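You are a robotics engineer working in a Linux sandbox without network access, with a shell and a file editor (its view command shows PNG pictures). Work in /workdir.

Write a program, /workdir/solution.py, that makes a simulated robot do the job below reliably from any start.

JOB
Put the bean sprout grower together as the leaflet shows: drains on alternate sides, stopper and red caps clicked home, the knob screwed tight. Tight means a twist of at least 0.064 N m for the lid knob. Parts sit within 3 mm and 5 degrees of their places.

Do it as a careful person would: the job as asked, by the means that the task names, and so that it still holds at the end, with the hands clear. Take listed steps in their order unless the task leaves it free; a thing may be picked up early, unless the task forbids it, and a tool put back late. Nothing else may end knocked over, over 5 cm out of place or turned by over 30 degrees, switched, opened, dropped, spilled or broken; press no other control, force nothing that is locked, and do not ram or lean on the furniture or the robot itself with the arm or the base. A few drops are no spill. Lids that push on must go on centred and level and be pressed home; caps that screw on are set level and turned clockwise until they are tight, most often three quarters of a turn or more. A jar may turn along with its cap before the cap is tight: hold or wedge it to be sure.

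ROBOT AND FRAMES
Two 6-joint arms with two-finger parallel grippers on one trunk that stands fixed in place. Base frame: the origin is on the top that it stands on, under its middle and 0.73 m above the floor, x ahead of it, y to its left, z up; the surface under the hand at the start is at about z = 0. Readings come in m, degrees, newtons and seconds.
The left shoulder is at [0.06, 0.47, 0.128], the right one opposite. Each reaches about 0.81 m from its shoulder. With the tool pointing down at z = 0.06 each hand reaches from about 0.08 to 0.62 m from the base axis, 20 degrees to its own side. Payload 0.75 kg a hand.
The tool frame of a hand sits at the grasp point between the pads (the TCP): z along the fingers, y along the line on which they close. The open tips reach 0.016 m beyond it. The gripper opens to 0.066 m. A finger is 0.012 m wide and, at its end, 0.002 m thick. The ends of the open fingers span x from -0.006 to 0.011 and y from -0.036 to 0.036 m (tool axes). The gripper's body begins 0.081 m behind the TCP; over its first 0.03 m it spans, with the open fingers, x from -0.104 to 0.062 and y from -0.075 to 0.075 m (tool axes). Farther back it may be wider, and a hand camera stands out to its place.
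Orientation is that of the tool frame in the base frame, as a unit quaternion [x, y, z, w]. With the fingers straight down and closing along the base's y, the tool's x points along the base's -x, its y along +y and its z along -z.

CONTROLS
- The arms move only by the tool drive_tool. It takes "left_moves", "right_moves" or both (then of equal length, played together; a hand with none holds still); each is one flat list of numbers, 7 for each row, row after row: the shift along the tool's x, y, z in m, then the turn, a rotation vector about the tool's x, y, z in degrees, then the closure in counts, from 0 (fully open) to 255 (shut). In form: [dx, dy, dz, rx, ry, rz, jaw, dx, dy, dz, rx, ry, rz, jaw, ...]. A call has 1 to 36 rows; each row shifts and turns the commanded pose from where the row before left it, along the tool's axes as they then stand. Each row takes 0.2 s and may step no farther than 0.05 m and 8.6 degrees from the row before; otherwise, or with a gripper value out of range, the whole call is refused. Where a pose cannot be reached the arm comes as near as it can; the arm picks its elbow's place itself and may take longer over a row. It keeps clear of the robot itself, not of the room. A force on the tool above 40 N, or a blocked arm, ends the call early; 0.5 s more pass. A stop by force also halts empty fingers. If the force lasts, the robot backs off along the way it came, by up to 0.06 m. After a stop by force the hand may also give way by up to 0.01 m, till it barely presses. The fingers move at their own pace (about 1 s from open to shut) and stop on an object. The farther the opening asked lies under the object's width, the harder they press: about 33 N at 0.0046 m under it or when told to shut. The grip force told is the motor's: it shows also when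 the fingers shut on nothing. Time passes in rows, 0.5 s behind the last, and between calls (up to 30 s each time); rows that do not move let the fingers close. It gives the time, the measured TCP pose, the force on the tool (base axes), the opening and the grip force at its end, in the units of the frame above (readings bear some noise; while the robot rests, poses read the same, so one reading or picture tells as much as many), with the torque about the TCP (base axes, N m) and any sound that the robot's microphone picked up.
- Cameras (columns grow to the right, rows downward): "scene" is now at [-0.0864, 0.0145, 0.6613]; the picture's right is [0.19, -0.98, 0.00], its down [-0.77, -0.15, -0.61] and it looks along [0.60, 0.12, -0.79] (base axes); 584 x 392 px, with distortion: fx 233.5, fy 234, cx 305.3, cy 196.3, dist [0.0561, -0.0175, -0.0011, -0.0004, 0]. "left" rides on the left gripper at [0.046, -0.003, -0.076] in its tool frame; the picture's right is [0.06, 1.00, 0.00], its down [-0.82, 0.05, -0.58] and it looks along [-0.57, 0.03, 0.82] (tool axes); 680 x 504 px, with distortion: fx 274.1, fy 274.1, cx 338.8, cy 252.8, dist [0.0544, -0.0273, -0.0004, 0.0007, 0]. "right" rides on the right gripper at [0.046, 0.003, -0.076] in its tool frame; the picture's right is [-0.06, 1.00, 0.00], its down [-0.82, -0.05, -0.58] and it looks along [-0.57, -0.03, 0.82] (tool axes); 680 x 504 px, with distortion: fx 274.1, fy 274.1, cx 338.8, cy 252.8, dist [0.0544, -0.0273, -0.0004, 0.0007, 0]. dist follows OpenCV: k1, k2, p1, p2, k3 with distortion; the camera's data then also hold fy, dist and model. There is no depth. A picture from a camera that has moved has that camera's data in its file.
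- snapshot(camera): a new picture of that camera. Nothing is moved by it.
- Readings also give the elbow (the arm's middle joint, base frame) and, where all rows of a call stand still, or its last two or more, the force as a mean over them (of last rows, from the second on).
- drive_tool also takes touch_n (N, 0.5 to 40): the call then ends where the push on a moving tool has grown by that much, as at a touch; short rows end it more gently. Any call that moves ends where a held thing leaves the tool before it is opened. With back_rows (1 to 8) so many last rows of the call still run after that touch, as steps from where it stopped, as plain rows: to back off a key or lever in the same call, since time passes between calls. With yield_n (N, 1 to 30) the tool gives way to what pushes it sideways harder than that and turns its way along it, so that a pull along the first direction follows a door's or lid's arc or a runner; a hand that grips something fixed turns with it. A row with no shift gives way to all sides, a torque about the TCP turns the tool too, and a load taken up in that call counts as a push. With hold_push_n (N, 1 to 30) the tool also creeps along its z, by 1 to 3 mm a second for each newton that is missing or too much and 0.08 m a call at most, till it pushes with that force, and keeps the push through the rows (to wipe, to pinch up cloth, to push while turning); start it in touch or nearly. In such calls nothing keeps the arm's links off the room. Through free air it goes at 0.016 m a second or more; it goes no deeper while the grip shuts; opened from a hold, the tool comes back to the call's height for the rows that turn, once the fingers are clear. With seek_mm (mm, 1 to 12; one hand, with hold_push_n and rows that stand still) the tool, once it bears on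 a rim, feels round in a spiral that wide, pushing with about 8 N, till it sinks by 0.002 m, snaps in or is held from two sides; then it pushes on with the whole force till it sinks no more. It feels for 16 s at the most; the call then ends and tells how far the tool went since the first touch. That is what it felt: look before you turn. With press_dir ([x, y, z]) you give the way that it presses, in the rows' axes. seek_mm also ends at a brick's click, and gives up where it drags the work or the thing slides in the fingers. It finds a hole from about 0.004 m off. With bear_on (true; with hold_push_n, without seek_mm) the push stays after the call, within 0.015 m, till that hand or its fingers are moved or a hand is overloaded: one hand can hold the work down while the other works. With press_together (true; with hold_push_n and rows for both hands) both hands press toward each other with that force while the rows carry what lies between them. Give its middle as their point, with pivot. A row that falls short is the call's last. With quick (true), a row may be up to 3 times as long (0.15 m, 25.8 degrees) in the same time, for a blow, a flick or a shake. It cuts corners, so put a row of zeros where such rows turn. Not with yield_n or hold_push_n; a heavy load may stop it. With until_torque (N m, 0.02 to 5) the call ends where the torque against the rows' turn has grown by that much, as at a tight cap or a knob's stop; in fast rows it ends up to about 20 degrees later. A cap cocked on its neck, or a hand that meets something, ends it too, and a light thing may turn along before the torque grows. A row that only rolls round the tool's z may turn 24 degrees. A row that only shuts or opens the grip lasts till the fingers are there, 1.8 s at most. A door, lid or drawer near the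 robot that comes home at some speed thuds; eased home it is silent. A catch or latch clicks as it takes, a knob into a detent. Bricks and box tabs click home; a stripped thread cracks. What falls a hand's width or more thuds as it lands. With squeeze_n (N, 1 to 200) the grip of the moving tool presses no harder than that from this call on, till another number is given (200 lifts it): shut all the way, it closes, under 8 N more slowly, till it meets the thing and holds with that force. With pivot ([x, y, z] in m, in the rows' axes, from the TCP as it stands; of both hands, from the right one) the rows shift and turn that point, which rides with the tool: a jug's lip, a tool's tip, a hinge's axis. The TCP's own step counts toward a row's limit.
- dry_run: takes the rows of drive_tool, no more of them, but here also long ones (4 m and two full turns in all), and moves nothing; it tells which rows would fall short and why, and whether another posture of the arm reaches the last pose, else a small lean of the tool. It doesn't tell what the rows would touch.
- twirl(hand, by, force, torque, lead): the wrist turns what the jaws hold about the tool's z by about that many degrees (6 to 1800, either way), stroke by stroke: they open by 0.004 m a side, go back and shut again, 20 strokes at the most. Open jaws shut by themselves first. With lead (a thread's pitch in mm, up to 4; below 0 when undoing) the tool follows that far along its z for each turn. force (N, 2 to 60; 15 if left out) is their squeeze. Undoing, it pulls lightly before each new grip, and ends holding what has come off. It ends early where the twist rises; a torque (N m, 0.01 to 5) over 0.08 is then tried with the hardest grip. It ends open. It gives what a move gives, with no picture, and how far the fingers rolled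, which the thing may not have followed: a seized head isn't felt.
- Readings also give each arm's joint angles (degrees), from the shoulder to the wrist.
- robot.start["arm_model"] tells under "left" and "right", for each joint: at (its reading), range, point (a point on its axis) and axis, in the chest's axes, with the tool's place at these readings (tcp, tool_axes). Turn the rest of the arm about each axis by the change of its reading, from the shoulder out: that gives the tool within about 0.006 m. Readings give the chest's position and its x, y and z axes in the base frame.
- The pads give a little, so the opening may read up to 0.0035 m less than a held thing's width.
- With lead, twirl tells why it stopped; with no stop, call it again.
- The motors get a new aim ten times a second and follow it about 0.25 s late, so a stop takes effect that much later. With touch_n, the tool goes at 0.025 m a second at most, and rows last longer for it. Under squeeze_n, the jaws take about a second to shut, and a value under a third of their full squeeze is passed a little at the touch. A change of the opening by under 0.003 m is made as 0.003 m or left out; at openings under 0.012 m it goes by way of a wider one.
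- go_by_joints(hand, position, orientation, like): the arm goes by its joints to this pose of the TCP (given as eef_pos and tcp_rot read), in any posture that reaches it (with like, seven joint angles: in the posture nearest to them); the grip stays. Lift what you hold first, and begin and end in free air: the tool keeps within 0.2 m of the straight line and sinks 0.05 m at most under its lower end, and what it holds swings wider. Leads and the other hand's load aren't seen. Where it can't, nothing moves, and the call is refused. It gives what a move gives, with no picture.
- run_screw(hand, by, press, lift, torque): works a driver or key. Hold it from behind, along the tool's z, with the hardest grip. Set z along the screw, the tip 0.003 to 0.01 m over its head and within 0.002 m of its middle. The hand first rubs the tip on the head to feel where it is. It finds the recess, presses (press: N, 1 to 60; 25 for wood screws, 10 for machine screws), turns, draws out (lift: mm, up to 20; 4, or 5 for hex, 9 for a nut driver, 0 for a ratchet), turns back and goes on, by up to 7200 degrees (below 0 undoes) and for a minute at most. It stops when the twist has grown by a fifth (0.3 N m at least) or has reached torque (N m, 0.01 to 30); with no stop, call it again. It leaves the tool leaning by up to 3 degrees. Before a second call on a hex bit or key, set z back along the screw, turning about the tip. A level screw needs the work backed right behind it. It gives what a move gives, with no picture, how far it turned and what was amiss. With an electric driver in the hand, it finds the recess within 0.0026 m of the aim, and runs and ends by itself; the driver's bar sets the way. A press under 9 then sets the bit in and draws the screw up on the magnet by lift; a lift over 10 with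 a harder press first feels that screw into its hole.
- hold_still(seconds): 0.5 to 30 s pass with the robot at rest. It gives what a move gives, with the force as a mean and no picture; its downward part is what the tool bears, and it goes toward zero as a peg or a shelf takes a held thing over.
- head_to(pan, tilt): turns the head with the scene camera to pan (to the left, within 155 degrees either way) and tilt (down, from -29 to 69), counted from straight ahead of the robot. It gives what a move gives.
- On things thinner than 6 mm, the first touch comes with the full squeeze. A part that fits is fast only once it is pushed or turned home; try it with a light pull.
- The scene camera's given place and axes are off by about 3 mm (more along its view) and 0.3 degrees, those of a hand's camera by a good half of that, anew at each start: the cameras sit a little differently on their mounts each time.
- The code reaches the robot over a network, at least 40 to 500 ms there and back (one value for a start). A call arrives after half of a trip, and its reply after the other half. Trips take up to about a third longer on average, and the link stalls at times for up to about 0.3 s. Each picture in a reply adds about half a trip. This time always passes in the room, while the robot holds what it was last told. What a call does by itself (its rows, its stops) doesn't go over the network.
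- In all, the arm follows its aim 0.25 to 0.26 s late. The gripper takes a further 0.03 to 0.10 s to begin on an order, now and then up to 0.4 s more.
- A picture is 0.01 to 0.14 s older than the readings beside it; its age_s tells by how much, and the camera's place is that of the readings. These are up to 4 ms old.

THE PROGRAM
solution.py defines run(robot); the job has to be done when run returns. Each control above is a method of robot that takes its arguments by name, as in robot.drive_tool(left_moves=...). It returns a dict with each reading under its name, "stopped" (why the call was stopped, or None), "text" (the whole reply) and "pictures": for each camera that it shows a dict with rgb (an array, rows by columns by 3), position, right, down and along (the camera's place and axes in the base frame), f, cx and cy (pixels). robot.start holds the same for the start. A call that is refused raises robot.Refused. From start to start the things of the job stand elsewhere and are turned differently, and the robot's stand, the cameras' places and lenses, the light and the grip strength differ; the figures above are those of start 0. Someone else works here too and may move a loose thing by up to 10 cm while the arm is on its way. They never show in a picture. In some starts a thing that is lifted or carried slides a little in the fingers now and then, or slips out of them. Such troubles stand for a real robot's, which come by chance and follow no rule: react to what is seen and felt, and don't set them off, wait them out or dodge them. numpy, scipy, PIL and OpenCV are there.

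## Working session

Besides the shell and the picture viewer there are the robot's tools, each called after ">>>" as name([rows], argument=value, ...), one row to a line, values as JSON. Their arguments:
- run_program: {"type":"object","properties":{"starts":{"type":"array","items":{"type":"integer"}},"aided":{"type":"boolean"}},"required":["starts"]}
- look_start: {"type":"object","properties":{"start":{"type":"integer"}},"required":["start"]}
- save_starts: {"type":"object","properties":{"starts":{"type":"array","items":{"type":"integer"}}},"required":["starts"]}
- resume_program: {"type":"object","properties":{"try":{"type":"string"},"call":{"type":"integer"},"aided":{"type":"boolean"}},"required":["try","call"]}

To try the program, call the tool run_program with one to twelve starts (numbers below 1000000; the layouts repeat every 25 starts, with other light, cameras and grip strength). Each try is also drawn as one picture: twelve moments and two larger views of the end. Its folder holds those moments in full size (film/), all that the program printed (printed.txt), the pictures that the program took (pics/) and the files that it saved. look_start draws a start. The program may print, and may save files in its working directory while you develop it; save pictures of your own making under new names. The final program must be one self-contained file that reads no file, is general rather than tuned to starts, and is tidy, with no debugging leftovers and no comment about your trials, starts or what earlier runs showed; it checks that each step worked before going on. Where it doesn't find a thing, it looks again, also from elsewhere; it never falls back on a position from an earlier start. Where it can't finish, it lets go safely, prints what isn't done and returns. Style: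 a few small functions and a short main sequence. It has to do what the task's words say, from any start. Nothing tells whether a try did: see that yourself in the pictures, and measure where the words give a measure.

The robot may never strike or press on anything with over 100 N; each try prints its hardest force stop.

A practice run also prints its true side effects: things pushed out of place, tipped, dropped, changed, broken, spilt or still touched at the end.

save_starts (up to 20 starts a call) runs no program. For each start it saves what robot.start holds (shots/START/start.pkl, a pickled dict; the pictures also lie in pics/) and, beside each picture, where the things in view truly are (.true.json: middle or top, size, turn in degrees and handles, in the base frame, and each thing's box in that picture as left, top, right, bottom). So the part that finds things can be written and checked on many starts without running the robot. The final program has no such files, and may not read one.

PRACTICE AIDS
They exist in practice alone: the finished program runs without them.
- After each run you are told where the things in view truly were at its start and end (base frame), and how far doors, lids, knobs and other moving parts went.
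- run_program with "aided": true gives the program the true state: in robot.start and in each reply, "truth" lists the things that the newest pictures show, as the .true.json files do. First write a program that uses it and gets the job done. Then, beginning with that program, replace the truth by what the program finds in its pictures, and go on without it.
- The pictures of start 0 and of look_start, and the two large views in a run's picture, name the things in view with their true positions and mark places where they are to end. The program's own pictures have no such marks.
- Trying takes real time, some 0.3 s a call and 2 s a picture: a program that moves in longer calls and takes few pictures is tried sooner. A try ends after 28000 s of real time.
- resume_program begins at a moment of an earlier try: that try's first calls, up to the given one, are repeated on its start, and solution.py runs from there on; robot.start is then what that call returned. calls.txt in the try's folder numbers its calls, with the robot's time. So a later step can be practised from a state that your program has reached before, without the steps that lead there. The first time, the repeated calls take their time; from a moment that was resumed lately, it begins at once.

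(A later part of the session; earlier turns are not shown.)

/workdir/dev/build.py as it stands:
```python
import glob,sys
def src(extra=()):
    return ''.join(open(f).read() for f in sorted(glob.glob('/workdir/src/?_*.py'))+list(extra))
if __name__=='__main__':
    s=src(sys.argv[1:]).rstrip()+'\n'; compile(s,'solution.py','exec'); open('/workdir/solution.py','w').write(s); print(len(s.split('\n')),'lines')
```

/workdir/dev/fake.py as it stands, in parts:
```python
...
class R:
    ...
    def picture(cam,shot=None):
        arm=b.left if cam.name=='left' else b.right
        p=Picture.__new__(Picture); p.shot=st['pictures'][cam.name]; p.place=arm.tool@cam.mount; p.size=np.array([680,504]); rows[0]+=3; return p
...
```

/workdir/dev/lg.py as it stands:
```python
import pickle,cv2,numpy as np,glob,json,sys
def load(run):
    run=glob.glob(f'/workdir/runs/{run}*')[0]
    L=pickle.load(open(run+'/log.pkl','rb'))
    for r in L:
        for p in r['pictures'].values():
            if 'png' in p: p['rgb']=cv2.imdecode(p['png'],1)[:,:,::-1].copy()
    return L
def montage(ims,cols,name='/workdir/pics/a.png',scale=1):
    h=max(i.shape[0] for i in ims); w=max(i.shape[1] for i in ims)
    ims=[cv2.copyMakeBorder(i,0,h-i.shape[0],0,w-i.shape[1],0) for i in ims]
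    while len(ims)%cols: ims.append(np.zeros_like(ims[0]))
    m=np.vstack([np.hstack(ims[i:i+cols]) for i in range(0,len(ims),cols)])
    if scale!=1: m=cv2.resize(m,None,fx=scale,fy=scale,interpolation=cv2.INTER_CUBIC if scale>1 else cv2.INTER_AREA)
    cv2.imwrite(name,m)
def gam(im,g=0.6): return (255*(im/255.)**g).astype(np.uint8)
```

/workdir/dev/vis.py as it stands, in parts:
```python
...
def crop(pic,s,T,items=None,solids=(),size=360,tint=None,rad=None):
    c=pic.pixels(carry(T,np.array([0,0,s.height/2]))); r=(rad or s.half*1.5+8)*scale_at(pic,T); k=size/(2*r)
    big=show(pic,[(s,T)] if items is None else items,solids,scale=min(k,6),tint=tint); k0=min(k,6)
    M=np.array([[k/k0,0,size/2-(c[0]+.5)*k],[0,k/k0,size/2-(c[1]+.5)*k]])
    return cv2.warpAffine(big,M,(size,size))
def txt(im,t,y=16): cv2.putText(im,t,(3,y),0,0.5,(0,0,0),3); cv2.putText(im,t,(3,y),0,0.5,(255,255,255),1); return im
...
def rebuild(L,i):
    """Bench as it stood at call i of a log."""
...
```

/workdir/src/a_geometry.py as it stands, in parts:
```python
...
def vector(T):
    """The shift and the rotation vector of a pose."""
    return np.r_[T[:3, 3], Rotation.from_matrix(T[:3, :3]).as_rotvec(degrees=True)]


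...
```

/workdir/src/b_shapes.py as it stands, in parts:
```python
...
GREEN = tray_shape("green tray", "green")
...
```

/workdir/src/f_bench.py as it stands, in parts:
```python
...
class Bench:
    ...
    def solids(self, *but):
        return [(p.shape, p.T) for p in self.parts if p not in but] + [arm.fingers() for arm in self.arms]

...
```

>>> run_program(starts=[4,0,12,20], aided=true)

```text
start 4: the program ran to its end; ended at 510 s after 311 calls; force stops 1, the hardest at 40 N; side effects: gr mesh is still touched; picture: runs/017_start4/film.png
truly, at the start (base frame, m): drip basin middle [0.257, 0.0, 0.028], turned -108.0 degrees; sprouting tray middle [0.187, 0.179, 0.022], turned -90.0 degrees; seed mesh middle [0.27, -0.165, 0.012], turned -94.0 degrees; sprouting tray middle [0.255, 0.33, 0.022], turned -85.0 degrees; seed mesh middle [0.312, -0.321, 0.012], turned -109.0 degrees; sprouting tray middle [0.428, 0.169, 0.022], turned -87.0 degrees; seed mesh middle [0.42, -0.16, 0.012], turned -84.0 degrees; watering tray middle [0.42, 0.341, 0.022], turned -88.0 degrees; grower lid middle [0.494, -0.341, 0.018], turned -59.0 degrees; basin stopper middle [0.461, 0.04, 0.017], turned -87.0 degrees; siphon cap middle [0.33, 0.142, 0.012], turned -114.0 degrees; siphon cap middle [0.376, 0.021, 0.012], turned -68.0 degrees; siphon cap middle [0.388, -0.041, 0.012], turned -85.0 degrees; siphon cap middle [0.464, -0.059, 0.012], turned -75.0 degrees; lid knob middle [0.465, -0.011, 0.013], turned -101.0 degrees; sprout grower leaflet middle [0.657, 0.026, 0.133], turned -88.0 degrees
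truly, at the end (base frame, m): drip basin middle [0.195, -0.015, 0.028], turned -91.0 degrees; sprouting tray middle [0.195, -0.014, 0.071], turned -91.0 degrees; sprouting tray middle [0.196, -0.014, 0.147], turned -91.0 degrees; seed mesh middle [0.197, 0.0, 0.165], turned -90.0 degrees; sprouting tray middle [0.195, -0.014, 0.109], turned 89.0 degrees; watering tray middle [0.42, 0.341, 0.022], turned -88.0 degrees; grower lid middle [0.494, -0.341, 0.018], turned -59.0 degrees; siphon cap middle [0.33, 0.142, 0.012], turned -114.0 degrees; siphon cap middle [0.464, -0.059, 0.012], turned -75.0 degrees; lid knob middle [0.465, -0.011, 0.013], turned -101.0 degrees; sprout grower leaflet middle [0.657, 0.026, 0.133], turned -88.0 degrees
4 -1.71 -0.3  -0.02  4.81  1.56] [ 6.7   0.86 -7.05 -0.7  -4.87  0.15] ([194.0, -20.0, 166.0], -91.0, 10, [0.145, 0.188])
  find mesh [5.41 2.27 4.42 1.85 3.   1.59] share 0.37 count 16 score 0.08
  find mesh [ 1.77 -1.15 -4.43  2.05 13.52  0.35] share 0.77 count 34 score 0.46
    aim [ 0.75 -1.49 -0.01  2.03 14.06  0.37] gap 3.2
   # 310 drive_tool stopped in row 7 (right hand): the force on the tool passed its limit at 40 N (the readings are from after the stop); the commanded pose is now the measured one ['stops so far: 1, the hardest at 40 N', 'stopped in row 7 (right hand): the force on the tool passed its limit at 40 N (the readings are from after the stop); the commanded pose is now the measured one']
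Traceback (most recent call last):
  File "solution.py", line 1415, in run
    try: main(spy)
         ~~~~^^^^^
  File "solution.py", line 1439, in main
    b=robot.bench=Bench(robot); b.survey(); assemble(b)
                                            ~~~~~~~~^^^
  File "solution.py", line 1382, in assemble
    put(bench, MESH, top, pose(z=FLOOR), nest)
    ~~~^^^^^^^^^^^^^^^^^^^^^^^^^^^^^^^^^^^^^^^
  File "solution.py", line 1355, in put
    fit(bench, arm, part, base, turned)
    ~~~^^^^^^^^^^^^^^^^^^^^^^^^^^^^^^^^
  File "solution.py", line 1280, in nest
    arm.aim(entry, GAP, FINE)
    ~~~~~~~^^^^^^^^^^^^^^^^^^
  File "solution.py", line 825, in aim
    self.follow(self.line(self.joints, self.poised(goal, gap + 2), 10))
    ~~~~~~~~~~~^^^^^^^^^^^^^^^^^^^^^^^^^^^^^^^^^^^^^^^^^^^^^^^^^^^^^^^^
  File "solution.py", line 763, in follow
    reply = self.send(commands, **options)
  File "solution.py", line 742, in send
    self.rest()
    ~~~~~~~~~^^
  File "solution.py", line 750, in rest
    self.read(self.robot.go_by_joints(hand=self.side, position=(T[:3, 3] / 1000).tolist(),
              ~~~~~~~~~~~~~~~~~~~~~~~^^^^^^^^^^^^^^^^^^^^^^^^^^^^^^^^^^^^^^^^^^^^^^^^^^^^^
  File "solution.py", line 1405, in call
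    s.n+=1; r=getattr(s._r,name)(**kw); s._keep(name,kw,r); return r
              ~~~~~~~~~~~~~~~~~~^^^^^^
Refused: it found no way there; nothing moved

start 0: the program ran to its end; ended at 309 s after 193 calls; force stops 0; side effects: none; picture: runs/017_start0/film.png
truly, at the start (base frame, m): drip basin middle [0.264, -0.008, 0.028], turned -86.0 degrees; sprouting tray middle [0.189, 0.164, 0.022], turned -70.0 degrees; seed mesh middle [0.253, -0.172, 0.012], turned -84.0 degrees; sprouting tray middle [0.236, 0.35, 0.022], turned -78.0 degrees; seed mesh middle [0.215, -0.328, 0.012], turned -100.0 degrees; sprouting tray middle [0.481, 0.169, 0.022], turned -84.0 degrees; seed mesh middle [0.449, -0.164, 0.012], turned -96.0 degrees; watering tray middle [0.478, 0.35, 0.022], turned -109.0 degrees; grower lid middle [0.432, -0.32, 0.018], turned -100.0 degrees; basin stopper middle [0.355, 0.094, 0.017], turned -95.0 degrees; siphon cap middle [0.415, -0.072, 0.012], turned -76.0 degrees; siphon cap middle [0.362, -0.028, 0.012], turned -97.0 degrees; siphon cap middle [0.419, -0.015, 0.012], turned -110.0 degrees; siphon cap middle [0.438, 0.061, 0.012], turned -103.0 degrees; lid knob middle [0.517, 0.019, 0.013], turned -87.0 degrees; mung bean tin middle [0.342, 0.51, 0.067], turned -90.0 degrees
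truly, at the end (base frame, m): drip basin middle [0.194, -0.017, 0.028], turned -90.0 degrees; sprouting tray middle [0.194, -0.018, 0.071], turned -90.0 degrees; sprouting tray middle [0.195, -0.018, 0.109], turned 90.0 degrees; seed mesh middle [0.215, -0.328, 0.012], turned -100.0 degrees; sprouting tray middle [0.481, 0.169, 0.022], turned -84.0 degrees; seed mesh middle [0.195, -0.018, 0.107], turned 90.0 degrees; watering tray middle [0.478, 0.35, 0.022], turned -109.0 degrees; grower lid middle [0.432, -0.32, 0.018], turned -100.0 degrees; siphon cap middle [0.472, -0.111, 0.012], turned -83.0 degrees; siphon cap middle [0.419, -0.015, 0.012], turned -110.0 degrees; siphon cap middle [0.438, 0.061, 0.012], turned -103.0 degrees; lid knob middle [0.517, 0.019, 0.013], turned -87.0 degrees; sprout grower leaflet middle [0.678, -0.001, 0.133], turned -95.0 degrees; mung bean tin middle [0.342, 0.51, 0.067], turned -90.0 degrees; rinsing jug middle [0.351, -0.51, 0.06], turned -90.0 degrees
6 -0.03]
  closed 4.7
  travel right 28 cost 0.0
  travel left 9 cost 0.0
  find green tray [ 0.64  0.59 -0.56  0.84 -0.23  0.22] share 0.62 count 73 score 0.22
  travel right 6 cost 0.0
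  find mesh [ 2.47 -0.99  0.65  0.19  0.37 -0.18] share 0.84 count 90 score 0.51
    aim [ 3.79 -0.64 -0.01  0.32  0.22  0.05] gap 7.8
    aim [ 1.21 -1.04  0.01 -0.01  0.01  0.25] gap 5.1
    aim [-2.12  0.51  0.    0.22  0.71  0.15] gap 4.9
    aim [-0.38  0.66 -0.01  0.3   0.13 -0.08] gap 4.9
  find mesh [ 0.44 -0.21 -0.08 -0.06  0.11 -0.14] share 0.90 count 96 score 0.56
  landing [ 0.06  0.46 -0.01  0.24  0.23 -0.21] ([195.0, -18.0, 146.0], 90.0, 1, [0.132, 0.159]) ([195.0, -18.0, 109.0], 90.0, 0, [0.087, 0.131])
  find mesh [-0.79  2.94 -1.71 -0.6  -8.46 -0.33] share 0.88 count 80 score 0.52
  sunk [-0.91  3.17 -3.5  -0.23 -7.49 -0.69] [-0.12  0.22 -1.83  0.4   0.96 -0.33] ([195.0, -18.0, 134.0], 90.0, 9, [0.114, 0.155])
  find mesh [-1.02  3.7  -3.75  0.02 -9.72 -0.33] share 0.92 count 67 score 0.57
  sunk [-3.95  4.5  -7.91  0.64 -7.86 -0.72] [-2.83  0.76 -4.24  0.65  1.86 -0.34] ([194.0, -20.0, 132.0], 90.0, 8, [0.111, 0.153])
  down [-1.8   0.7   2.09  0.44  1.28 -0.14]
  travel left 9 cost 0.0
  find mesh [-0.41 -0.63  1.54 -1.3   1.04  0.45] share 0.89 count 51 score 0.19
  sits [-0.41 -0.63  1.54 -1.3   1.04  0.45] ([195.0, -18.0, 107.0], 90.0, 0, [0.095, 0.119])
===== cap 187
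plan 20.0 right [416.02 -71.38   0.    -0.    -0.   -90.  ] grip 0.0 0.0 place 0.0
  travel right 28 cost 0.0
  find cap [ 1.87  0.75 -0.28  0.12 -0.13 -0.  ] share 0.94 count 66 score 0.61
  at grip [ 0.41 -0.93 -0.07  0.13 -0.14 -0.09]
  closed 0.0
Traceback (most recent call last):
  File "solution.py", line 1415, in run
    try: main(spy)
         ~~~~^^^^^
  File "solution.py", line 1439, in main
    b=robot.bench=Bench(robot); b.survey(); assemble(b)
                                            ~~~~~~~~^^^
  File "solution.py", line 1383, in assemble
    put(bench, CAP, top, pose(PIPE_X, 0, FLOOR), click_home)
    ~~~^^^^^^^^^^^^^^^^^^^^^^^^^^^^^^^^^^^^^^^^^^^^^^^^^^^^^
  File "solution.py", line 1354, in put
    arm, part, turned = fetch(bench, shape, base, place)
                        ~~~~~^^^^^^^^^^^^^^^^^^^^^^^^^^^
  File "solution.py", line 1177, in fetch
    take(bench, arm, part, grip)
    ~~~~^^^^^^^^^^^^^^^^^^^^^^^^
  File "solution.py", line 1163, in take
    raise Trouble(f"the {part.shape.name} is not in the fingers")
<run_path>.Trouble: the cap is not in the fingers

start 12: the program ran to its end; ended at 265 s after 169 calls; force stops 1, the hardest at 40 N; side effects: gr tray is still touched; picture: runs/017_start12/film.png
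truly, at the start (base frame, m): drip basin middle [0.268, -0.001, 0.028], turned -83.0 degrees; sprouting tray middle [0.242, 0.175, 0.022], turned -93.0 degrees; seed mesh middle [0.263, -0.163, 0.012], turned -80.0 degrees; sprouting tray middle [0.251, 0.353, 0.022], turned -78.0 degrees; seed mesh middle [0.258, -0.325, 0.012], turned -60.0 degrees; sprouting tray middle [0.43, 0.17, 0.022], turned -97.0 degrees; seed mesh middle [0.449, -0.153, 0.012], turned -97.0 degrees; watering tray middle [0.425, 0.364, 0.022], turned -93.0 degrees; grower lid middle [0.482, -0.325, 0.018], turned -103.0 degrees; basin stopper middle [0.515, 0.056, 0.017], turned -76.0 degrees; siphon cap middle [0.462, 0.036, 0.012], turned -91.0 degrees; siphon cap middle [0.37, 0.03, 0.012], turned -103.0 degrees; siphon cap middle [0.412, -0.057, 0.012], turned -72.0 degrees; siphon cap middle [0.42, -0.003, 0.012], turned -69.0 degrees; lid knob middle [0.498, -0.026, 0.013], turned -82.0 degrees; sprout grower leaflet middle [0.659, 0.116, 0.133], turned -86.0 degrees
truly, at the end (base frame, m): drip basin middle [0.195, -0.023, 0.028], turned -90.0 degrees; sprouting tray middle [0.194, -0.023, 0.071], turned -90.0 degrees; seed mesh middle [0.242, 0.026, 0.105], turned -58.0 degrees; sprouting tray middle [0.251, 0.353, 0.022], turned -78.0 degrees; seed mesh middle [0.258, -0.325, 0.012], turned -60.0 degrees; sprouting tray middle [0.194, -0.023, 0.139], turned 90.0 degrees; seed mesh middle [0.449, -0.153, 0.012], turned -97.0 degrees; watering tray middle [0.425, 0.364, 0.022], turned -93.0 degrees; grower lid middle [0.482, -0.325, 0.018], turned -103.0 degrees; siphon cap middle [0.462, 0.036, 0.012], turned -91.0 degrees; siphon cap middle [0.194, -0.059, 0.069], turned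 -113.0 degrees; siphon cap middle [0.412, -0.057, 0.012], turned -72.0 degrees; siphon cap middle [0.42, -0.003, 0.012], turned -69.0 degrees; lid knob middle [0.498, -0.026, 0.013], turned -82.0 degrees; rinsing jug middle [0.351, -0.51, 0.06], turned -90.0 degrees
2.67 -9.16 -4.77  3.08  2.1 ] share 0.29 count 49 score 0.07
  find green tray [ -0.09  -7.5    2.92 -16.78   0.56   0.09] share 0.74 count 126 score 0.21
    aim [ -1.66  -3.41   0.02 -15.93   0.51  -0.08] gap 15.6
    aim [-2.76  0.9  -0.    1.08 -0.05  0.14] gap 26.0
    aim [-2.5   1.05 -0.    1.19 -0.1  -0.01] gap 26.0
    aim [-1.57  1.17 -0.01  1.35 -0.29 -0.11] gap 25.9
    aim [-1.9   0.94 -0.    0.92  0.29  0.2 ] gap 26.2
  landing [-0.91  1.51 -0.01  1.08  0.2  -0.1 ] ([194.0, -24.0, 138.0], 90.0, 2, [0.114, 0.163]) ([194.0, -23.0, 71.0], -91.0, 0, [0.049, 0.094])
   # 168 drive_tool stopped in row 13 (left hand): the force on the tool passed its limit at 40 N (the readings are from after the stop); the commanded pose is now the measured one ['stops so far: 1, the hardest at 40 N', 'stopped in row 13 (left hand): the force on the tool passed its limit at 40 N (the readings are from after the stop); the commanded pose is now the measured one']
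   # 169 go_by_joints None ['stops so far: 1, the hardest at 40 N']
Traceback (most recent call last):
  File "solution.py", line 1415, in run
    try: main(spy)
         ~~~~^^^^^
  File "solution.py", line 1439, in main
    b=robot.bench=Bench(robot); b.survey(); assemble(b)
                                            ~~~~~~~~^^^
  File "solution.py", line 1380, in assemble
    top = put(bench, shape, top, pose(z=top.shape.height - NESTING, rz=turn), nest)
  File "solution.py", line 1355, in put
    fit(bench, arm, part, base, turned)
    ~~~^^^^^^^^^^^^^^^^^^^^^^^^^^^^^^^^
  File "solution.py", line 1282, in nest
    if ease_in(bench, arm, watcher, part, entry @ pose(z=-NESTING)):
       ~~~~~~~^^^^^^^^^^^^^^^^^^^^^^^^^^^^^^^^^^^^^^^^^^^^^^^^^^^^^
  File "solution.py", line 1257, in ease_in
    arm.sink(inside[2, 3] - depth)
    ~~~~~~~~^^^^^^^^^^^^^^^^^^^^^^
  File "solution.py", line 839, in sink
    return self.follow(list(np.linspace(self.joints, goal, count + 1)[1:]), learn=False)
           ~~~~~~~~~~~^^^^^^^^^^^^^^^^^^^^^^^^^^^^^^^^^^^^^^^^^^^^^^^^^^^^^^^^^^^^^^^^^^
  File "solution.py", line 763, in follow
    reply = self.send(commands, **options)
  File "solution.py", line 743, in send
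    raise Trouble(f"the {self.side} arm has not got there ({reply['stopped'] or 'out of reach'})")
<run_path>.Trouble: the left arm has not got there (stopped in row 13 (left hand): the force on the tool passed its limit at 40 N (the readings are from after the stop); the commanded pose is now the measured one)

start 20: the program ran to its end; ended at 515 s after 357 calls; force stops 0; side effects: gr mesh is still touched; picture: runs/017_start20/film.png
truly, at the start (base frame, m): drip basin middle [0.292, -0.055, 0.028], turned -103.0 degrees; sprouting tray middle [0.227, 0.133, 0.022], turned -92.0 degrees; seed mesh middle [0.245, -0.225, 0.012], turned -93.0 degrees; sprouting tray middle [0.226, 0.308, 0.022], turned -85.0 degrees; seed mesh middle [0.25, -0.367, 0.012], turned -76.0 degrees; sprouting tray middle [0.377, 0.11, 0.022], turned -92.0 degrees; seed mesh middle [0.391, -0.224, 0.012], turned -88.0 degrees; watering tray middle [0.418, 0.286, 0.022], turned -91.0 degrees; grower lid middle [0.472, -0.406, 0.018], turned -74.0 degrees; basin stopper middle [0.479, 0.032, 0.017], turned -85.0 degrees; siphon cap middle [0.423, 0.0, 0.012], turned -94.0 degrees; siphon cap middle [0.415, -0.043, 0.012], turned -97.0 degrees; siphon cap middle [0.416, -0.092, 0.012], turned -82.0 degrees; siphon cap middle [0.403, -0.14, 0.012], turned -104.0 degrees; lid knob middle [0.488, -0.042, 0.013], turned -79.0 degrees; sprout grower leaflet middle [0.665, 0.055, 0.133], turned -99.0 degrees
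truly, at the end (base frame, m): drip basin middle [0.197, -0.017, 0.028], turned -89.0 degrees; sprouting tray middle [0.197, -0.017, 0.071], turned -89.0 degrees; sprouting tray middle [0.198, -0.016, 0.147], turned -89.0 degrees; seed mesh middle [0.199, -0.004, 0.192], turned -88.0 degrees; sprouting tray middle [0.197, -0.016, 0.109], turned 91.0 degrees; watering tray middle [0.418, 0.286, 0.022], turned -91.0 degrees; grower lid middle [0.472, -0.406, 0.018], turned -74.0 degrees; siphon cap middle [0.423, 0.0, 0.012], turned -94.0 degrees; siphon cap middle [0.403, -0.14, 0.012], turned -104.0 degrees; lid knob middle [0.488, -0.042, 0.013], turned -79.0 degrees; sprout grower leaflet middle [0.665, 0.055, 0.133], turned -99.0 degrees; mung bean tin middle [0.342, 0.46, 0.067], turned -90.0 degrees
97 -0.    0.78  2.5   0.33] gap 6.5
    aim [-10.69   3.07  -0.01   0.98   3.12   0.36] gap 3.1
  find mesh [ 0.15 -0.18 -0.03  0.07  0.12  0.03] share 0.90 count 94 score 0.60
    aim [-7.39  2.81 -0.01  0.74  2.3   0.39] gap 4.9
    aim [-10.89   3.75  -0.02   0.97   3.15   0.12] gap 11.2
    aim [-10.9    4.34  -0.02   0.99   3.3    0.2 ] gap 5.4
    aim [-9.82  3.17 -0.01  0.78  2.82  0.47] gap 5.4
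    aim [-10.76   3.7   -0.02   1.17   3.03   0.56] gap 5.7
  find mesh [ 0.23 -0.09 -0.16  0.12 -0.2   0.13] share 0.92 count 97 score 0.59
    aim [-10.41   4.75  -0.02   1.27   3.13   0.44] gap 3.0
    aim [-8.4   4.37 -0.02  1.27  2.62  0.11] gap 2.5
    aim [-9.98  4.   -0.02  0.98  3.09  0.14] gap 5.5
    aim [-11.41   3.86  -0.02   0.81   3.69   0.46] gap 6.7
    aim [-9.2   2.93 -0.01  1.06  2.92  0.33] gap 2.8
  landing [-9.    3.99 -0.02  0.71  3.08  0.43] ([200.0, -6.0, 184.0], -88.0, 4, [0.167, 0.201]) ([197.0, -15.0, 147.0], -89.0, 0, [0.125, 0.169])
  find mesh [ 0.23  0.04 -0.19  0.53 -0.39  0.03] share 0.96 count 96 score 0.66
  sunk [-9.68  4.53  5.12  1.53  2.66  0.24] [-9.91  4.49  5.31  1.    3.05  0.22] ([201.0, -5.0, 181.0], -89.0, 4, [0.164, 0.198])
  find mesh [ 0.39  0.03 -0.58  0.51 -0.41  0.11] share 0.91 count 89 score 0.61
  sunk [-8.73  4.    4.79  1.35  2.32  0.27] [-9.09  3.96  5.39  0.84  2.73  0.17] ([201.0, -6.0, 181.0], -89.0, 3, [0.165, 0.198])
  find mesh [ 0.26  0.1  -0.39 -0.09 -0.15 -0.09] share 0.92 count 85 score 0.62
  sunk [-7.2   3.18  4.85  0.5   1.69 -0.02] [-7.45  3.08  5.25  0.59  1.84  0.07] ([200.0, -7.0, 181.0], -89.0, 2, [0.166, 0.196])
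  find mesh [-0.47 -1.35 -0.32 -0.43 10.43 -0.15] share 0.97 count 30 score 0.65
  sunk [-2.43  0.55 -5.   -0.7   9.86 -0.11] [-1.97  1.91 -4.68 -0.27 -0.56  0.07] ([199.0, -11.0, 172.0], -89.0, 10, [0.151, 0.194])
Traceback (most recent call last):
  File "solution.py", line 1415, in run
    try: main(spy)
         ~~~~^^^^^
  File "solution.py", line 1439, in main
    b=robot.bench=Bench(robot); b.survey(); assemble(b)
                                            ~~~~~~~~^^^
  File "solution.py", line 1382, in assemble
    put(bench, MESH, top, pose(z=FLOOR), nest)
    ~~~^^^^^^^^^^^^^^^^^^^^^^^^^^^^^^^^^^^^^^^
  File "solution.py", line 1355, in put
    fit(bench, arm, part, base, turned)
    ~~~^^^^^^^^^^^^^^^^^^^^^^^^^^^^^^^^
  File "solution.py", line 1286, in nest
    raise Trouble(f"the {part.shape.name} does not go in")
<run_path>.Trouble: the mesh does not go in
```

```bash
ls /workdir/runs
```

```text
002_start1
004_start4
005_start4
006_start4
007_start4
008_start4
009_start4
010_start4
011_start4
012_start4
013_start4
014_start4
015_start4
016_start4
017_start0
017_start12
017_start20
017_start4
```

```bash
cd /workdir; f(){ awk "/^===== $2/{c++} c==$3" runs/017_start$1/printed.txt | cut -c1-175 | head -$4; }; echo 12; f 12 mesh 1 28; echo 20; f 20 mesh 3 34; echo 4;  f 4 mesh 3 40
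```

```text
12
===== mesh 89
plan 15.723283532395396 right [ 266.21 -162.41    0.      0.      0.    -79.49] grip 180.0 0.0 place 0.0
  travel left 11 cost 0.0
  travel right 8 cost 0.0
  find mesh [ 0.87 -1.42  1.68 -0.09  0.2   0.01] share 0.90 count 110 score 0.62
  at grip [ 1.26  1.15 -0.48 -0.15  0.2   0.33]
  closed 4.8999999999999995
  travel right 5 cost 0.0
  travel left 11 cost 0.0
  find green tray [-0.96  0.81  0.49  0.54 -0.36  0.05] share 0.95 count 120 score 0.51
  travel right 6 cost 0.0
  find mesh [-2.17 -0.83  0.56 -0.34 -0.37 -0.32] share 0.88 count 88 score 0.59
    aim [-3.67 -0.55  0.03 -0.25 -0.17 -0.28] gap 4.9
    aim [-0.41  0.79 -0.    0.05  0.1   0.04] gap 3.2
  find mesh [-0.11 -0.07  0.18 -0.25  0.14  0.11] share 0.87 count 87 score 0.57
  landing [-0.5   0.71 -0.   -0.21  0.21  0.15] ([194.0, -22.0, 107.0], -90.0, 1, [0.094, 0.12]) ([194.0, -23.0, 71.0], -90.0, 0, [0.049, 0.093])
  find mesh [ 1.9  -3.25 -2.08  3.79  6.5   0.4 ] share 0.88 count 80 score 0.61
  sunk [ 2.04 -2.71 -2.96  3.56  6.07  0.71] [ 0.11  0.54 -0.9  -0.21 -0.44  0.31] ([194.0, -23.0, 97.0], -90.0, 6, [0.077, 0.117])
  find mesh [ 0.81 -1.76 -0.71  0.11  7.97 -0.63] share 0.93 count 43 score 0.53
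  sunk [ 3.22 -1.76 -7.07 -0.54  6.65 -0.53] [ 2.39  0.01 -6.4  -0.65 -1.31  0.14] ([194.0, -25.0, 92.0], -90.0, 5, [0.074, 0.11])
  down [ 1.43 -0.18  2.17 -0.56 -0.91 -0.02]
  travel left 11 cost 0.1
  find mesh [ 0.79 -0.78  0.88  0.23  0.08  0.46] share 0.80 count 40 score 0.16
  sits [ 0.79 -0.78  0.88  0.23  0.08  0.46] ([194.0, -24.0, 69.0], -91.0, 0, [0.057, 0.081])
===== cap 115
plan 18.469570050231937 left [374.04  32.14   0.     0.     0.   -90.  ] grip 0.0 0.0 place 0.0
  travel right 10 cost 0.0
  travel left 10 cost 0.0
20
===== mesh 233
plan 22.507653116809085 right [ 252.55 -371.54    0.      0.      0.    -76.25] grip 180.0 4.999999999999992 place 0.0
  travel left 10 cost 0.0
  travel right 9 cost 0.0
  find mesh [-0.74 -1.23  1.15 -0.09  0.05  0.27] share 0.90 count 103 score 0.66
  at grip [ 1.   -0.37 -1.08 -0.06 -0.13 -0.41]
  closed 4.8
  travel right 8 cost 0.0
  travel left 23 cost 0.0
  find green tray [-3.65  2.5   1.94  0.46 -0.08  0.83] share 0.72 count 91 score 0.26
  travel right 7 cost 0.0
  find mesh [-1.27  0.17 -0.83 -0.5   0.    0.76] share 0.86 count 89 score 0.55
    aim [-2.04  0.18  0.    0.   -0.29  0.78] gap 3.2
    aim [ 2.44  0.94 -0.01  0.38 -1.21 -0.09] gap 3.0
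    aim [ 1.81  0.41 -0.01  0.3  -0.98 -0.08] gap 3.1
    aim [ 1.05  0.15 -0.    0.12 -0.69 -0.09] gap 3.3
    aim [-0.6  -0.55  0.01  0.05 -0.3  -0.42] gap 3.6
  find mesh [-0.07 -0.03 -0.22 -0.03  0.13 -0.02] share 0.87 count 90 score 0.55
  landing [-0.65 -0.58  0.01  0.03 -0.15 -0.44] ([196.0, -14.0, 185.0], -89.0, 1, [0.172, 0.199]) ([197.0, -16.0, 147.0], -90.0, 0, [0.125, 0.169])
  find mesh [-2.72  0.21  1.49 -0.05  8.55  0.46] share 0.92 count 73 score 0.63
  sunk [-5.33  0.18 -1.78 -0.2   7.81  0.22] [-2.59 -0.04 -3.23 -0.17 -0.74 -0.22] ([197.0, -11.0, 174.0], -89.0, 8, [0.154, 0.194])
  find mesh [-2.76  0.26  1.78 -0.32  9.4   0.13] share 0.96 count 75 score 0.61
  sunk [-4.15  0.17 -2.38 -0.33  8.18  0.08] [-1.36 -0.1  -4.09 -0.01 -1.22 -0.05] ([197.0, -12.0, 173.0], -89.0, 8, [0.153, 0.193])
  find mesh [-3.61 -1.22  2.49  1.67 12.08  1.03] share 0.93 count 76 score 0.61
  sunk [-3.86 -1.47 -3.53  1.59 10.29  0.84] [-0.17 -0.27 -5.91 -0.08 -1.78 -0.21] ([197.0, -13.0, 172.0], -89.0, 10, [0.15, 0.193])
  find mesh [-3.48 -0.68  0.92 -1.35 13.94 -0.28] share 0.89 count 55 score 0.51
  sunk [-2.25 -0.5  -7.95 -1.4  11.34 -0.44] [ 1.27  0.18 -8.71 -0.08 -2.6  -0.13] ([198.0, -14.0, 169.0], -89.0, 12, [0.145, 0.193])
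  find mesh [-3.37 -4.6   1.37 -3.38  9.91  2.23] share 0.44 count 41 score 0.13
  find mesh [-4.38  1.01  3.35  0.04 15.35  0.18] share 0.88 count 83 score 0.57
    aim [-5.61 -2.16  0.03  0.02 15.06  0.43] gap 7.6
    aim [-11.82   4.74  -0.02   1.12   3.56   0.48] gap 1.5
    aim [-12.79   5.18  -0.02   1.56   3.74   0.24] gap 2.1
    aim [-13.33   4.11  -0.01   1.37   3.96   0.46] gap 1.7
    aim [-10.55   2.59  -0.01   1.16   3.1    0.41] gap 3.5
4
===== mesh 249
plan 20.0 right [ 314.05 -320.25    0.     -0.     -0.   -108.96] grip 180.0 0.0 place 0.0
  travel left 10 cost 0.0
  travel right 6 cost 0.0
  find mesh [ 0.   -0.21  1.53  0.1   0.02 -0.12] share 0.91 count 106 score 0.64
  at grip [ 1.35  0.24 -0.09 -0.15  0.02 -0.  ]
  closed 4.7
  travel right 8 cost 0.0
  travel left 9 cost 0.0
  find green tray [ 2.59 -0.35  0.53 -0.28  0.23  0.37] share 0.53 count 62 score 0.16
  travel right 10 cost 0.6
  travel left 9 cost 0.0
  hunted green tray [193.93 -12.9  123.38   0.34  -0.02  -1.26] score 0.40
  travel left 8 cost 0.0
  travel right 7 cost 0.0
  travel left 9 cost 0.0
  find green tray [ 0.97 -0.78  0.59 -0.39 -0.02  0.51] share 0.56 count 66 score 0.18
  travel right 6 cost 0.0
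  find mesh [ 1.5   0.11  2.78 -0.09 -0.37  0.05] share 0.94 count 84 score 0.62
    aim [ 0.26 -1.78 -0.01 -0.11 -0.86  0.26] gap 6.9
    aim [ 1.17  0.47  0.    0.55 -0.97  0.26] gap 6.5
    aim [ 0.86  1.21  0.01  0.63 -0.61  0.24] gap 6.9
    aim [ 0.74  1.22  0.01  0.62 -0.64  0.24] gap 7.1
    aim [ 0.41  1.23  0.01  0.6  -0.54  0.24] gap 7.7
  find mesh [ 0.18  0.27  0.3  -0.17 -0.25  0.03] share 0.97 count 90 score 0.65
  landing [ 0.23  0.31  0.    0.18 -0.77  0.27] ([193.0, -15.0, 186.0], -91.0, 0, [0.174, 0.198]) ([193.0, -14.0, 147.0], -92.0, 0, [0.125, 0.169])
  find mesh [ 0.36 -2.58 -1.15 -2.59  6.87  0.46] share 0.97 count 56 score 0.64
  sunk [ 0.34 -1.06 -1.46 -2.83  5.44  0.63] [-0.06  1.52 -0.33 -0.22 -1.43  0.22] ([194.0, -14.0, 172.0], -91.0, 7, [0.151, 0.193])
  find mesh [ 0.  0. -0. -0. -0.  0.] share 0.00 count 0 score 0.00
  sunk [ 0.34 -1.06 -1.46 -2.83  5.44  0.63] [ 1.39  3.43 -6.54 -0.06 -2.56  0.45] ([196.0, -15.0, 166.0], -91.0, 7, [0.146, 0.186])
  find mesh [ 0.  0.  0. -0. -0. -0.] share 0.00 count 0 score 0.00
  sunk [ 0.34 -1.06 -1.46 -2.83  5.44  0.63] [ 2.39  3.07 -6.74  0.33 -2.98  0.29] ([196.0, -16.0, 166.0], -91.0, 7, [0.147, 0.185])
  find mesh [ 0.  0.  0.  0. -0.  0.] share 0.00 count 0 score 0.00
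  sunk [ 0.34 -1.06 -1.46 -2.83  5.44  0.63] [ 3.33  3.78 -9.62  0.56 -3.55  0.44] ([196.0, -17.0, 163.0], -91.0, 6, [0.145, 0.181])
  find mesh [-1.68 -1.21 -0.05 -0.73  9.84 -0.74] share 0.88 count 79 score 0.61
    aim [-1.38 -0.94 -0.01 -0.81  9.94 -0.94] gap 4.3
    aim [-0.71  1.78  0.01  0.3   0.32 -0.23] gap 4.0
    aim [-1.05 -0.15 -0.   -0.28  0.39 -0.11] gap 4.1
    aim [-1.06  0.71  0.01 -0.27 -0.08 -0.08] gap 4.0
    aim [ 0.75  0.02 -0.   -0.36 -0.57 -0.16] gap 4.7
```

```bash
cd /workdir; f(){ awk "/^===== $2/{c++} c==$3" runs/017_start$1/printed.txt | cut -c1-175 | head -$4; }; f 12 cap 1 48; cd dev; cat > q4.py <<'E'
from vis import *
L=load('017_start12'); ims=[]
for i,r in enumerate(L):
    if i>110 and r['pictures']:
        print(i,list(r['pictures']),[(np.round(np.array(t['centre'])*1e3).tolist(),t['yaw'],t['tilt']) for t in r.get('truth',[]) if t['name']=='seed mesh' and t['centre'][2]>0.03])
        for c,p in r['pictures'].items(): ims.append(txt(gam(p['rgb'][:,:,::-1].copy(),0.75),str(i)))
montage(ims[:9],3,scale=0.6)
E
python3 q4.py
```

```text
===== cap 115
plan 18.469570050231937 left [374.04  32.14   0.     0.     0.   -90.  ] grip 0.0 0.0 place 0.0
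  travel right 10 cost 0.0
  travel left 10 cost 0.0
  find cap [-1.76  0.68 -0.15  0.06 -0.17 -0.  ] share 0.96 count 67 score 0.69
  at grip [ 0.05 -0.88  0.15  0.03 -0.04 -0.06]
  closed 15.7
  travel left 10 cost 0.0
  find cap [1.51 0.47 0.45 0.55 0.23 0.  ] share 0.79 count 42 score 0.33
  find green tray [-0.85  1.14 -0.79 -0.1   0.4  -0.34] share 0.79 count 55 score 0.64
  find green tray [-0.04  0.34 -0.74 -0.15  0.4   0.14] share 0.85 count 46 score 0.69
    aim [ 0.13 -0.45 -0.   -0.01 -0.   -0.08] gap 7.8
  landing [ 0.13 -0.45 -0.   -0.01 -0.   -0.08] ([193.0, -59.0, 93.0], -112.0, 1, [0.081, 0.105]) ([194.0, -24.0, 71.0], -91.0, 0, [0.049, 0.093])
  sunk [ 0.71  0.13  0.87 -0.05  0.09 -0.2 ]
  push [ 1.4   0.32  0.84  0.12 -0.38 -0.09] [2.6, -13.0, 6.7]
  push [ 1.39  0.36  0.77  0.21 -0.63 -0.15] [2.5, -10.8, 8.5]
  push [ 1.43  0.47  0.73  0.22 -0.95 -0.13] [1.7, -8.1, 11.4]
  push [ 1.42  0.51  0.66  0.31 -1.19 -0.11] [1.2, -4.6, 14.5]
  push [ 1.59  0.63  0.6   0.32 -1.35 -0.1 ] [-0.1, 1.5, 17.6]
   # 134 drive_tool None ['heard: snap']
  push [ 1.09  0.41 -0.54  0.49 -1.83 -0.05] [-1.6, 1.0, 18.0]
===== green tray 137
plan 20.0 left [433.16 173.28   0.    -0.    -0.   -97.01] grip -90.0 0.0 place 180.0
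  travel left 20 cost 0.0
  find green tray [ 0.07 -0.44  1.55  0.12  0.13  0.04] share 0.99 count 164 score 0.77
  pipe marks {0: 89, 180: 14, 270: 14}
plan 20.0 left [432.71 173.26   1.55   0.2    0.   -96.96] grip -90.0 0.0 place 180.0
  travel left 39 cost 0.0
  find green tray [-0.49  0.41  1.65 -0.57  0.26  0.17] share 0.98 count 107 score 0.75
  at grip [ 0.24  0.78 -1.35  0.09 -0.06  0.11]
  closed 2.2
  travel left 32 cost 0.0
  travel right 7 cost 0.0
  find green tray [ 2.81 -1.28 -0.31 -0.36 -0.   -0.21] share 0.78 count 98 score 0.19
  travel left 5 cost 0.0
  find green tray [-1.05 -3.06  0.12 -6.04 -0.82  1.09] share 0.29 count 51 score 0.03
  find green tray [ -2.77  -8.72  -1.29 -15.89   0.07  -0.77] share 0.74 count 148 score 0.22
    aim [ -7.92  -4.34   0.03 -15.96   0.53  -1.11] gap 18.7
    aim [-2.8   1.42 -0.01  0.05  0.31 -0.52] gap 15.6
    aim [-0.34  1.45 -0.01  0.06 -0.4  -0.19] gap 15.1
    aim [-1.7   0.63 -0.   -0.08 -0.29  0.17] gap 14.5
    aim [-0.68  0.67 -0.   -0.08 -0.59 -0.01] gap 14.3
  find green tray [ 1.66 -2.59 -9.93 -3.63  1.48  1.19] share 0.31 count 54 score 0.09
  find green tray [  0.4   -8.06   2.66 -15.99  -0.15  -0.23] share 0.63 count 117 score 0.16
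    aim [ -0.15  -7.33   0.05 -15.94  -1.    -0.36] gap 17.0
    aim [-3.23  1.82 -0.01  0.39  0.07  0.28] gap 13.7
    aim [-2.9   2.82 -0.02  0.61  0.37 -0.22] gap 13.6
    aim [-2.49  3.07 -0.02  0.62  0.3   0.  ] gap 13.6
114 ['left'] [([194.0, -24.0, 69.0], -91.0, 0)]
118 ['left'] [([194.0, -24.0, 69.0], -91.0, 0)]
124 ['left'] [([194.0, -24.0, 69.0], -91.0, 0)]
126 ['left'] [([194.0, -24.0, 69.0], -91.0, 0)]
139 ['left'] [([234.0, 20.0, 105.0], -57.0, 0)]
142 ['left'] [([234.0, 20.0, 105.0], -57.0, 0)]
149 ['right'] [([234.0, 20.0, 105.0], -57.0, 0)]
151 ['right'] [([238.0, 18.0, 105.0], -57.0, 0)]
156 ['right'] [([242.0, 26.0, 105.0], -57.0, 1)]
162 ['right'] [([242.0, 26.0, 105.0], -58.0, 0)]
```

View /workdir/pics/a.png

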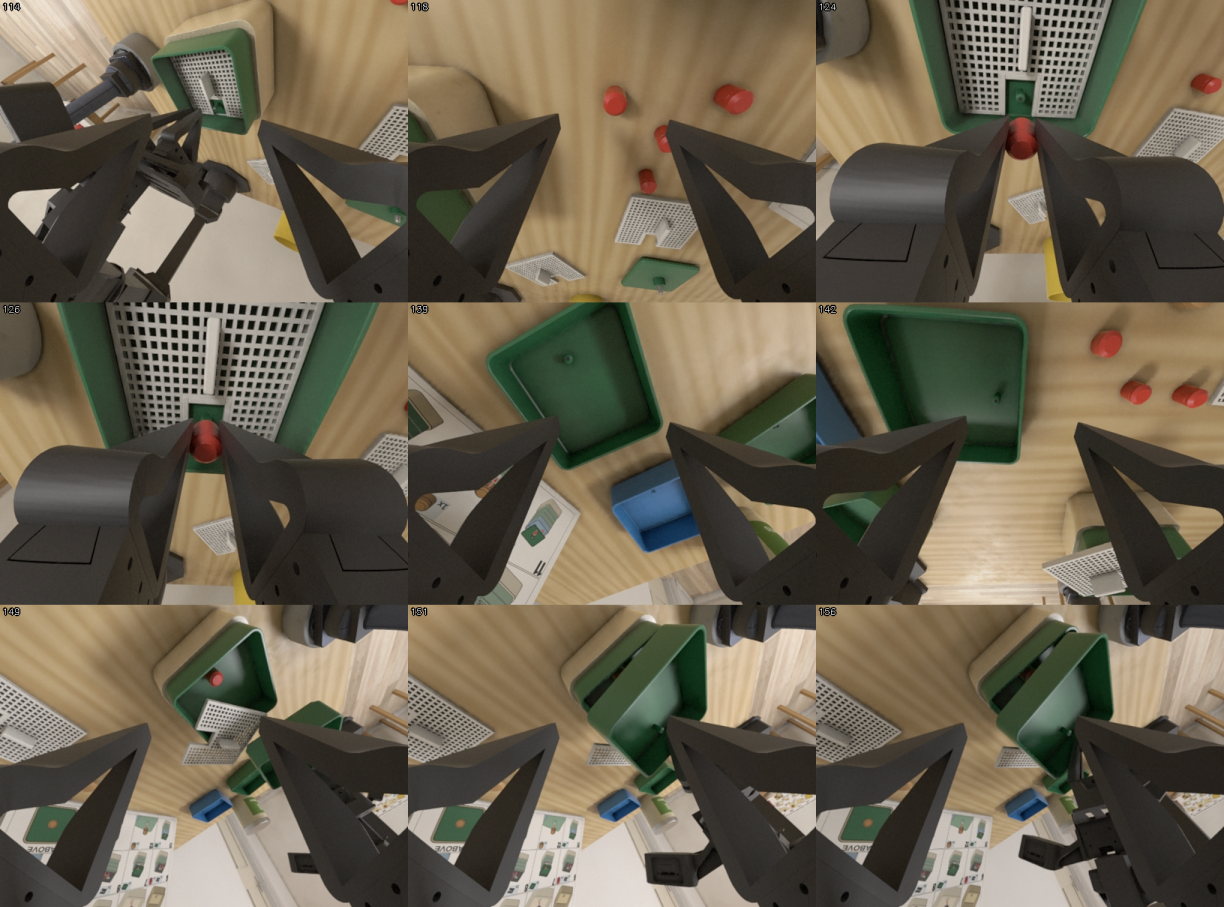

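```bash
cd /workdir/dev; cat > q5.py <<'E'
from vis import *
L=load('017_start12')
for i in range(119,140):
    r=L[i]
    if 'left_grip_width' in r: print(i,r['call'],len(r['kw'].get('left_moves',[]))//7,np.array(r['left_eef_pos'])*1e3,r['left_grip_width']*1e3,r['left_finger_force'],r['left_contact_force'],r['state']['hands']['left'][0],r['time_s'])
st=L[125]['state']; print(vector(st['hands']['left'][1][1]))
ims=[]
for run,idx in(('017_start4',None),('017_start20',None)):
    L=load(run)
    k=[i for i,r in enumerate(L) if 'left' in r['pictures'] and len(r['state']['stack'] if 'state' in r else [])==9 and r['state']['hands']['right'][1]]
    for i in (k[0],):
        b=rebuild(L,i+1); pic=b.left.camera.picture(L[i]['pictures']['left']); top=b.parts[L[i]['state']['stack'][-1]]
        ims.append(crop(pic,GREEN,top.T,solids=b.solids(top),size=600))
montage(ims,2)
E
python3 q5.py
```

```text
119 drive_tool 2 [374.9  30.2  50.9] 34.6 0.0 [4.2, -6.6, 1.2] 35 185.4
120 drive_tool 6 [374.3  34.5  21.8] 34.6 0.0 [1.4, -2.3, 3.2] 35 187.2
121 drive_tool 1 [374.5  36.   19. ] 15.7 33.1 [-4.9, 6.4, 1.4] 0 188.4
122 drive_tool 4 [375.   35.5  43.2] 15.7 33.1 [0.2, -0.2, -5.5] 0 189.8
123 drive_tool 14 [198.7 -55.  132.9] 15.7 32.7 [4.7, -18.2, 2.5] 0 193.2
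125 drive_tool 6 [199.8 -52.6  98.3] 15.7 32.6 [-2.4, 7.1, -0.4] 0 195.2
127 drive_tool 7 [200.5 -52.7  82.5] 15.7 32.8 [-1.5, 5.1, 0.6] 0 197.4
128 drive_tool 4 [200.2 -52.6  75.5] 15.7 33.6 [4.7, -15.9, 3.6] 0 198.7
129 drive_tool 2 [200.3 -53.1  75.4] 15.7 32.4 [2.6, -13.0, 6.7] 0 199.7
130 drive_tool 2 [200.3 -53.   75.3] 15.7 33.1 [2.5, -10.8, 8.5] 0 200.7
131 drive_tool 2 [200.4 -52.9  75.2] 15.7 33.4 [1.7, -8.1, 11.4] 0 201.7
132 drive_tool 2 [200.4 -52.8  75.1] 15.7 32.8 [1.2, -4.6, 14.5] 0 202.6
133 drive_tool 2 [200.5 -52.9  75. ] 15.7 33.4 [-0.1, 1.5, 17.6] 0 203.6
134 drive_tool 2 [200.2 -52.2  73.8] 15.7 33.1 [-1.6, 1.0, 18.0] 0 204.6
135 drive_tool 1 [200.  -52.3  73.7] 15.7 32.7 [2.6, -9.9, 3.7] 0 205.3
136 drive_tool 1 [200.2 -52.3  73.7] 22.0 0.1 [1.2, -6.6, 2.1] 27.7 210.9
137 drive_tool 5 [200.2 -52.4 117.1] 22.0 0.1 [-4.3, 10.5, -3.0] 27.7 212.5
138 drive_tool 20 [418.9 193.4 121.5] 66.10000000000001 0.0 [-7.4, 6.7, -2.3] 66.0 217.4
[ -3.26   1.24  22.48   0.04 179.54  -1.16]
```

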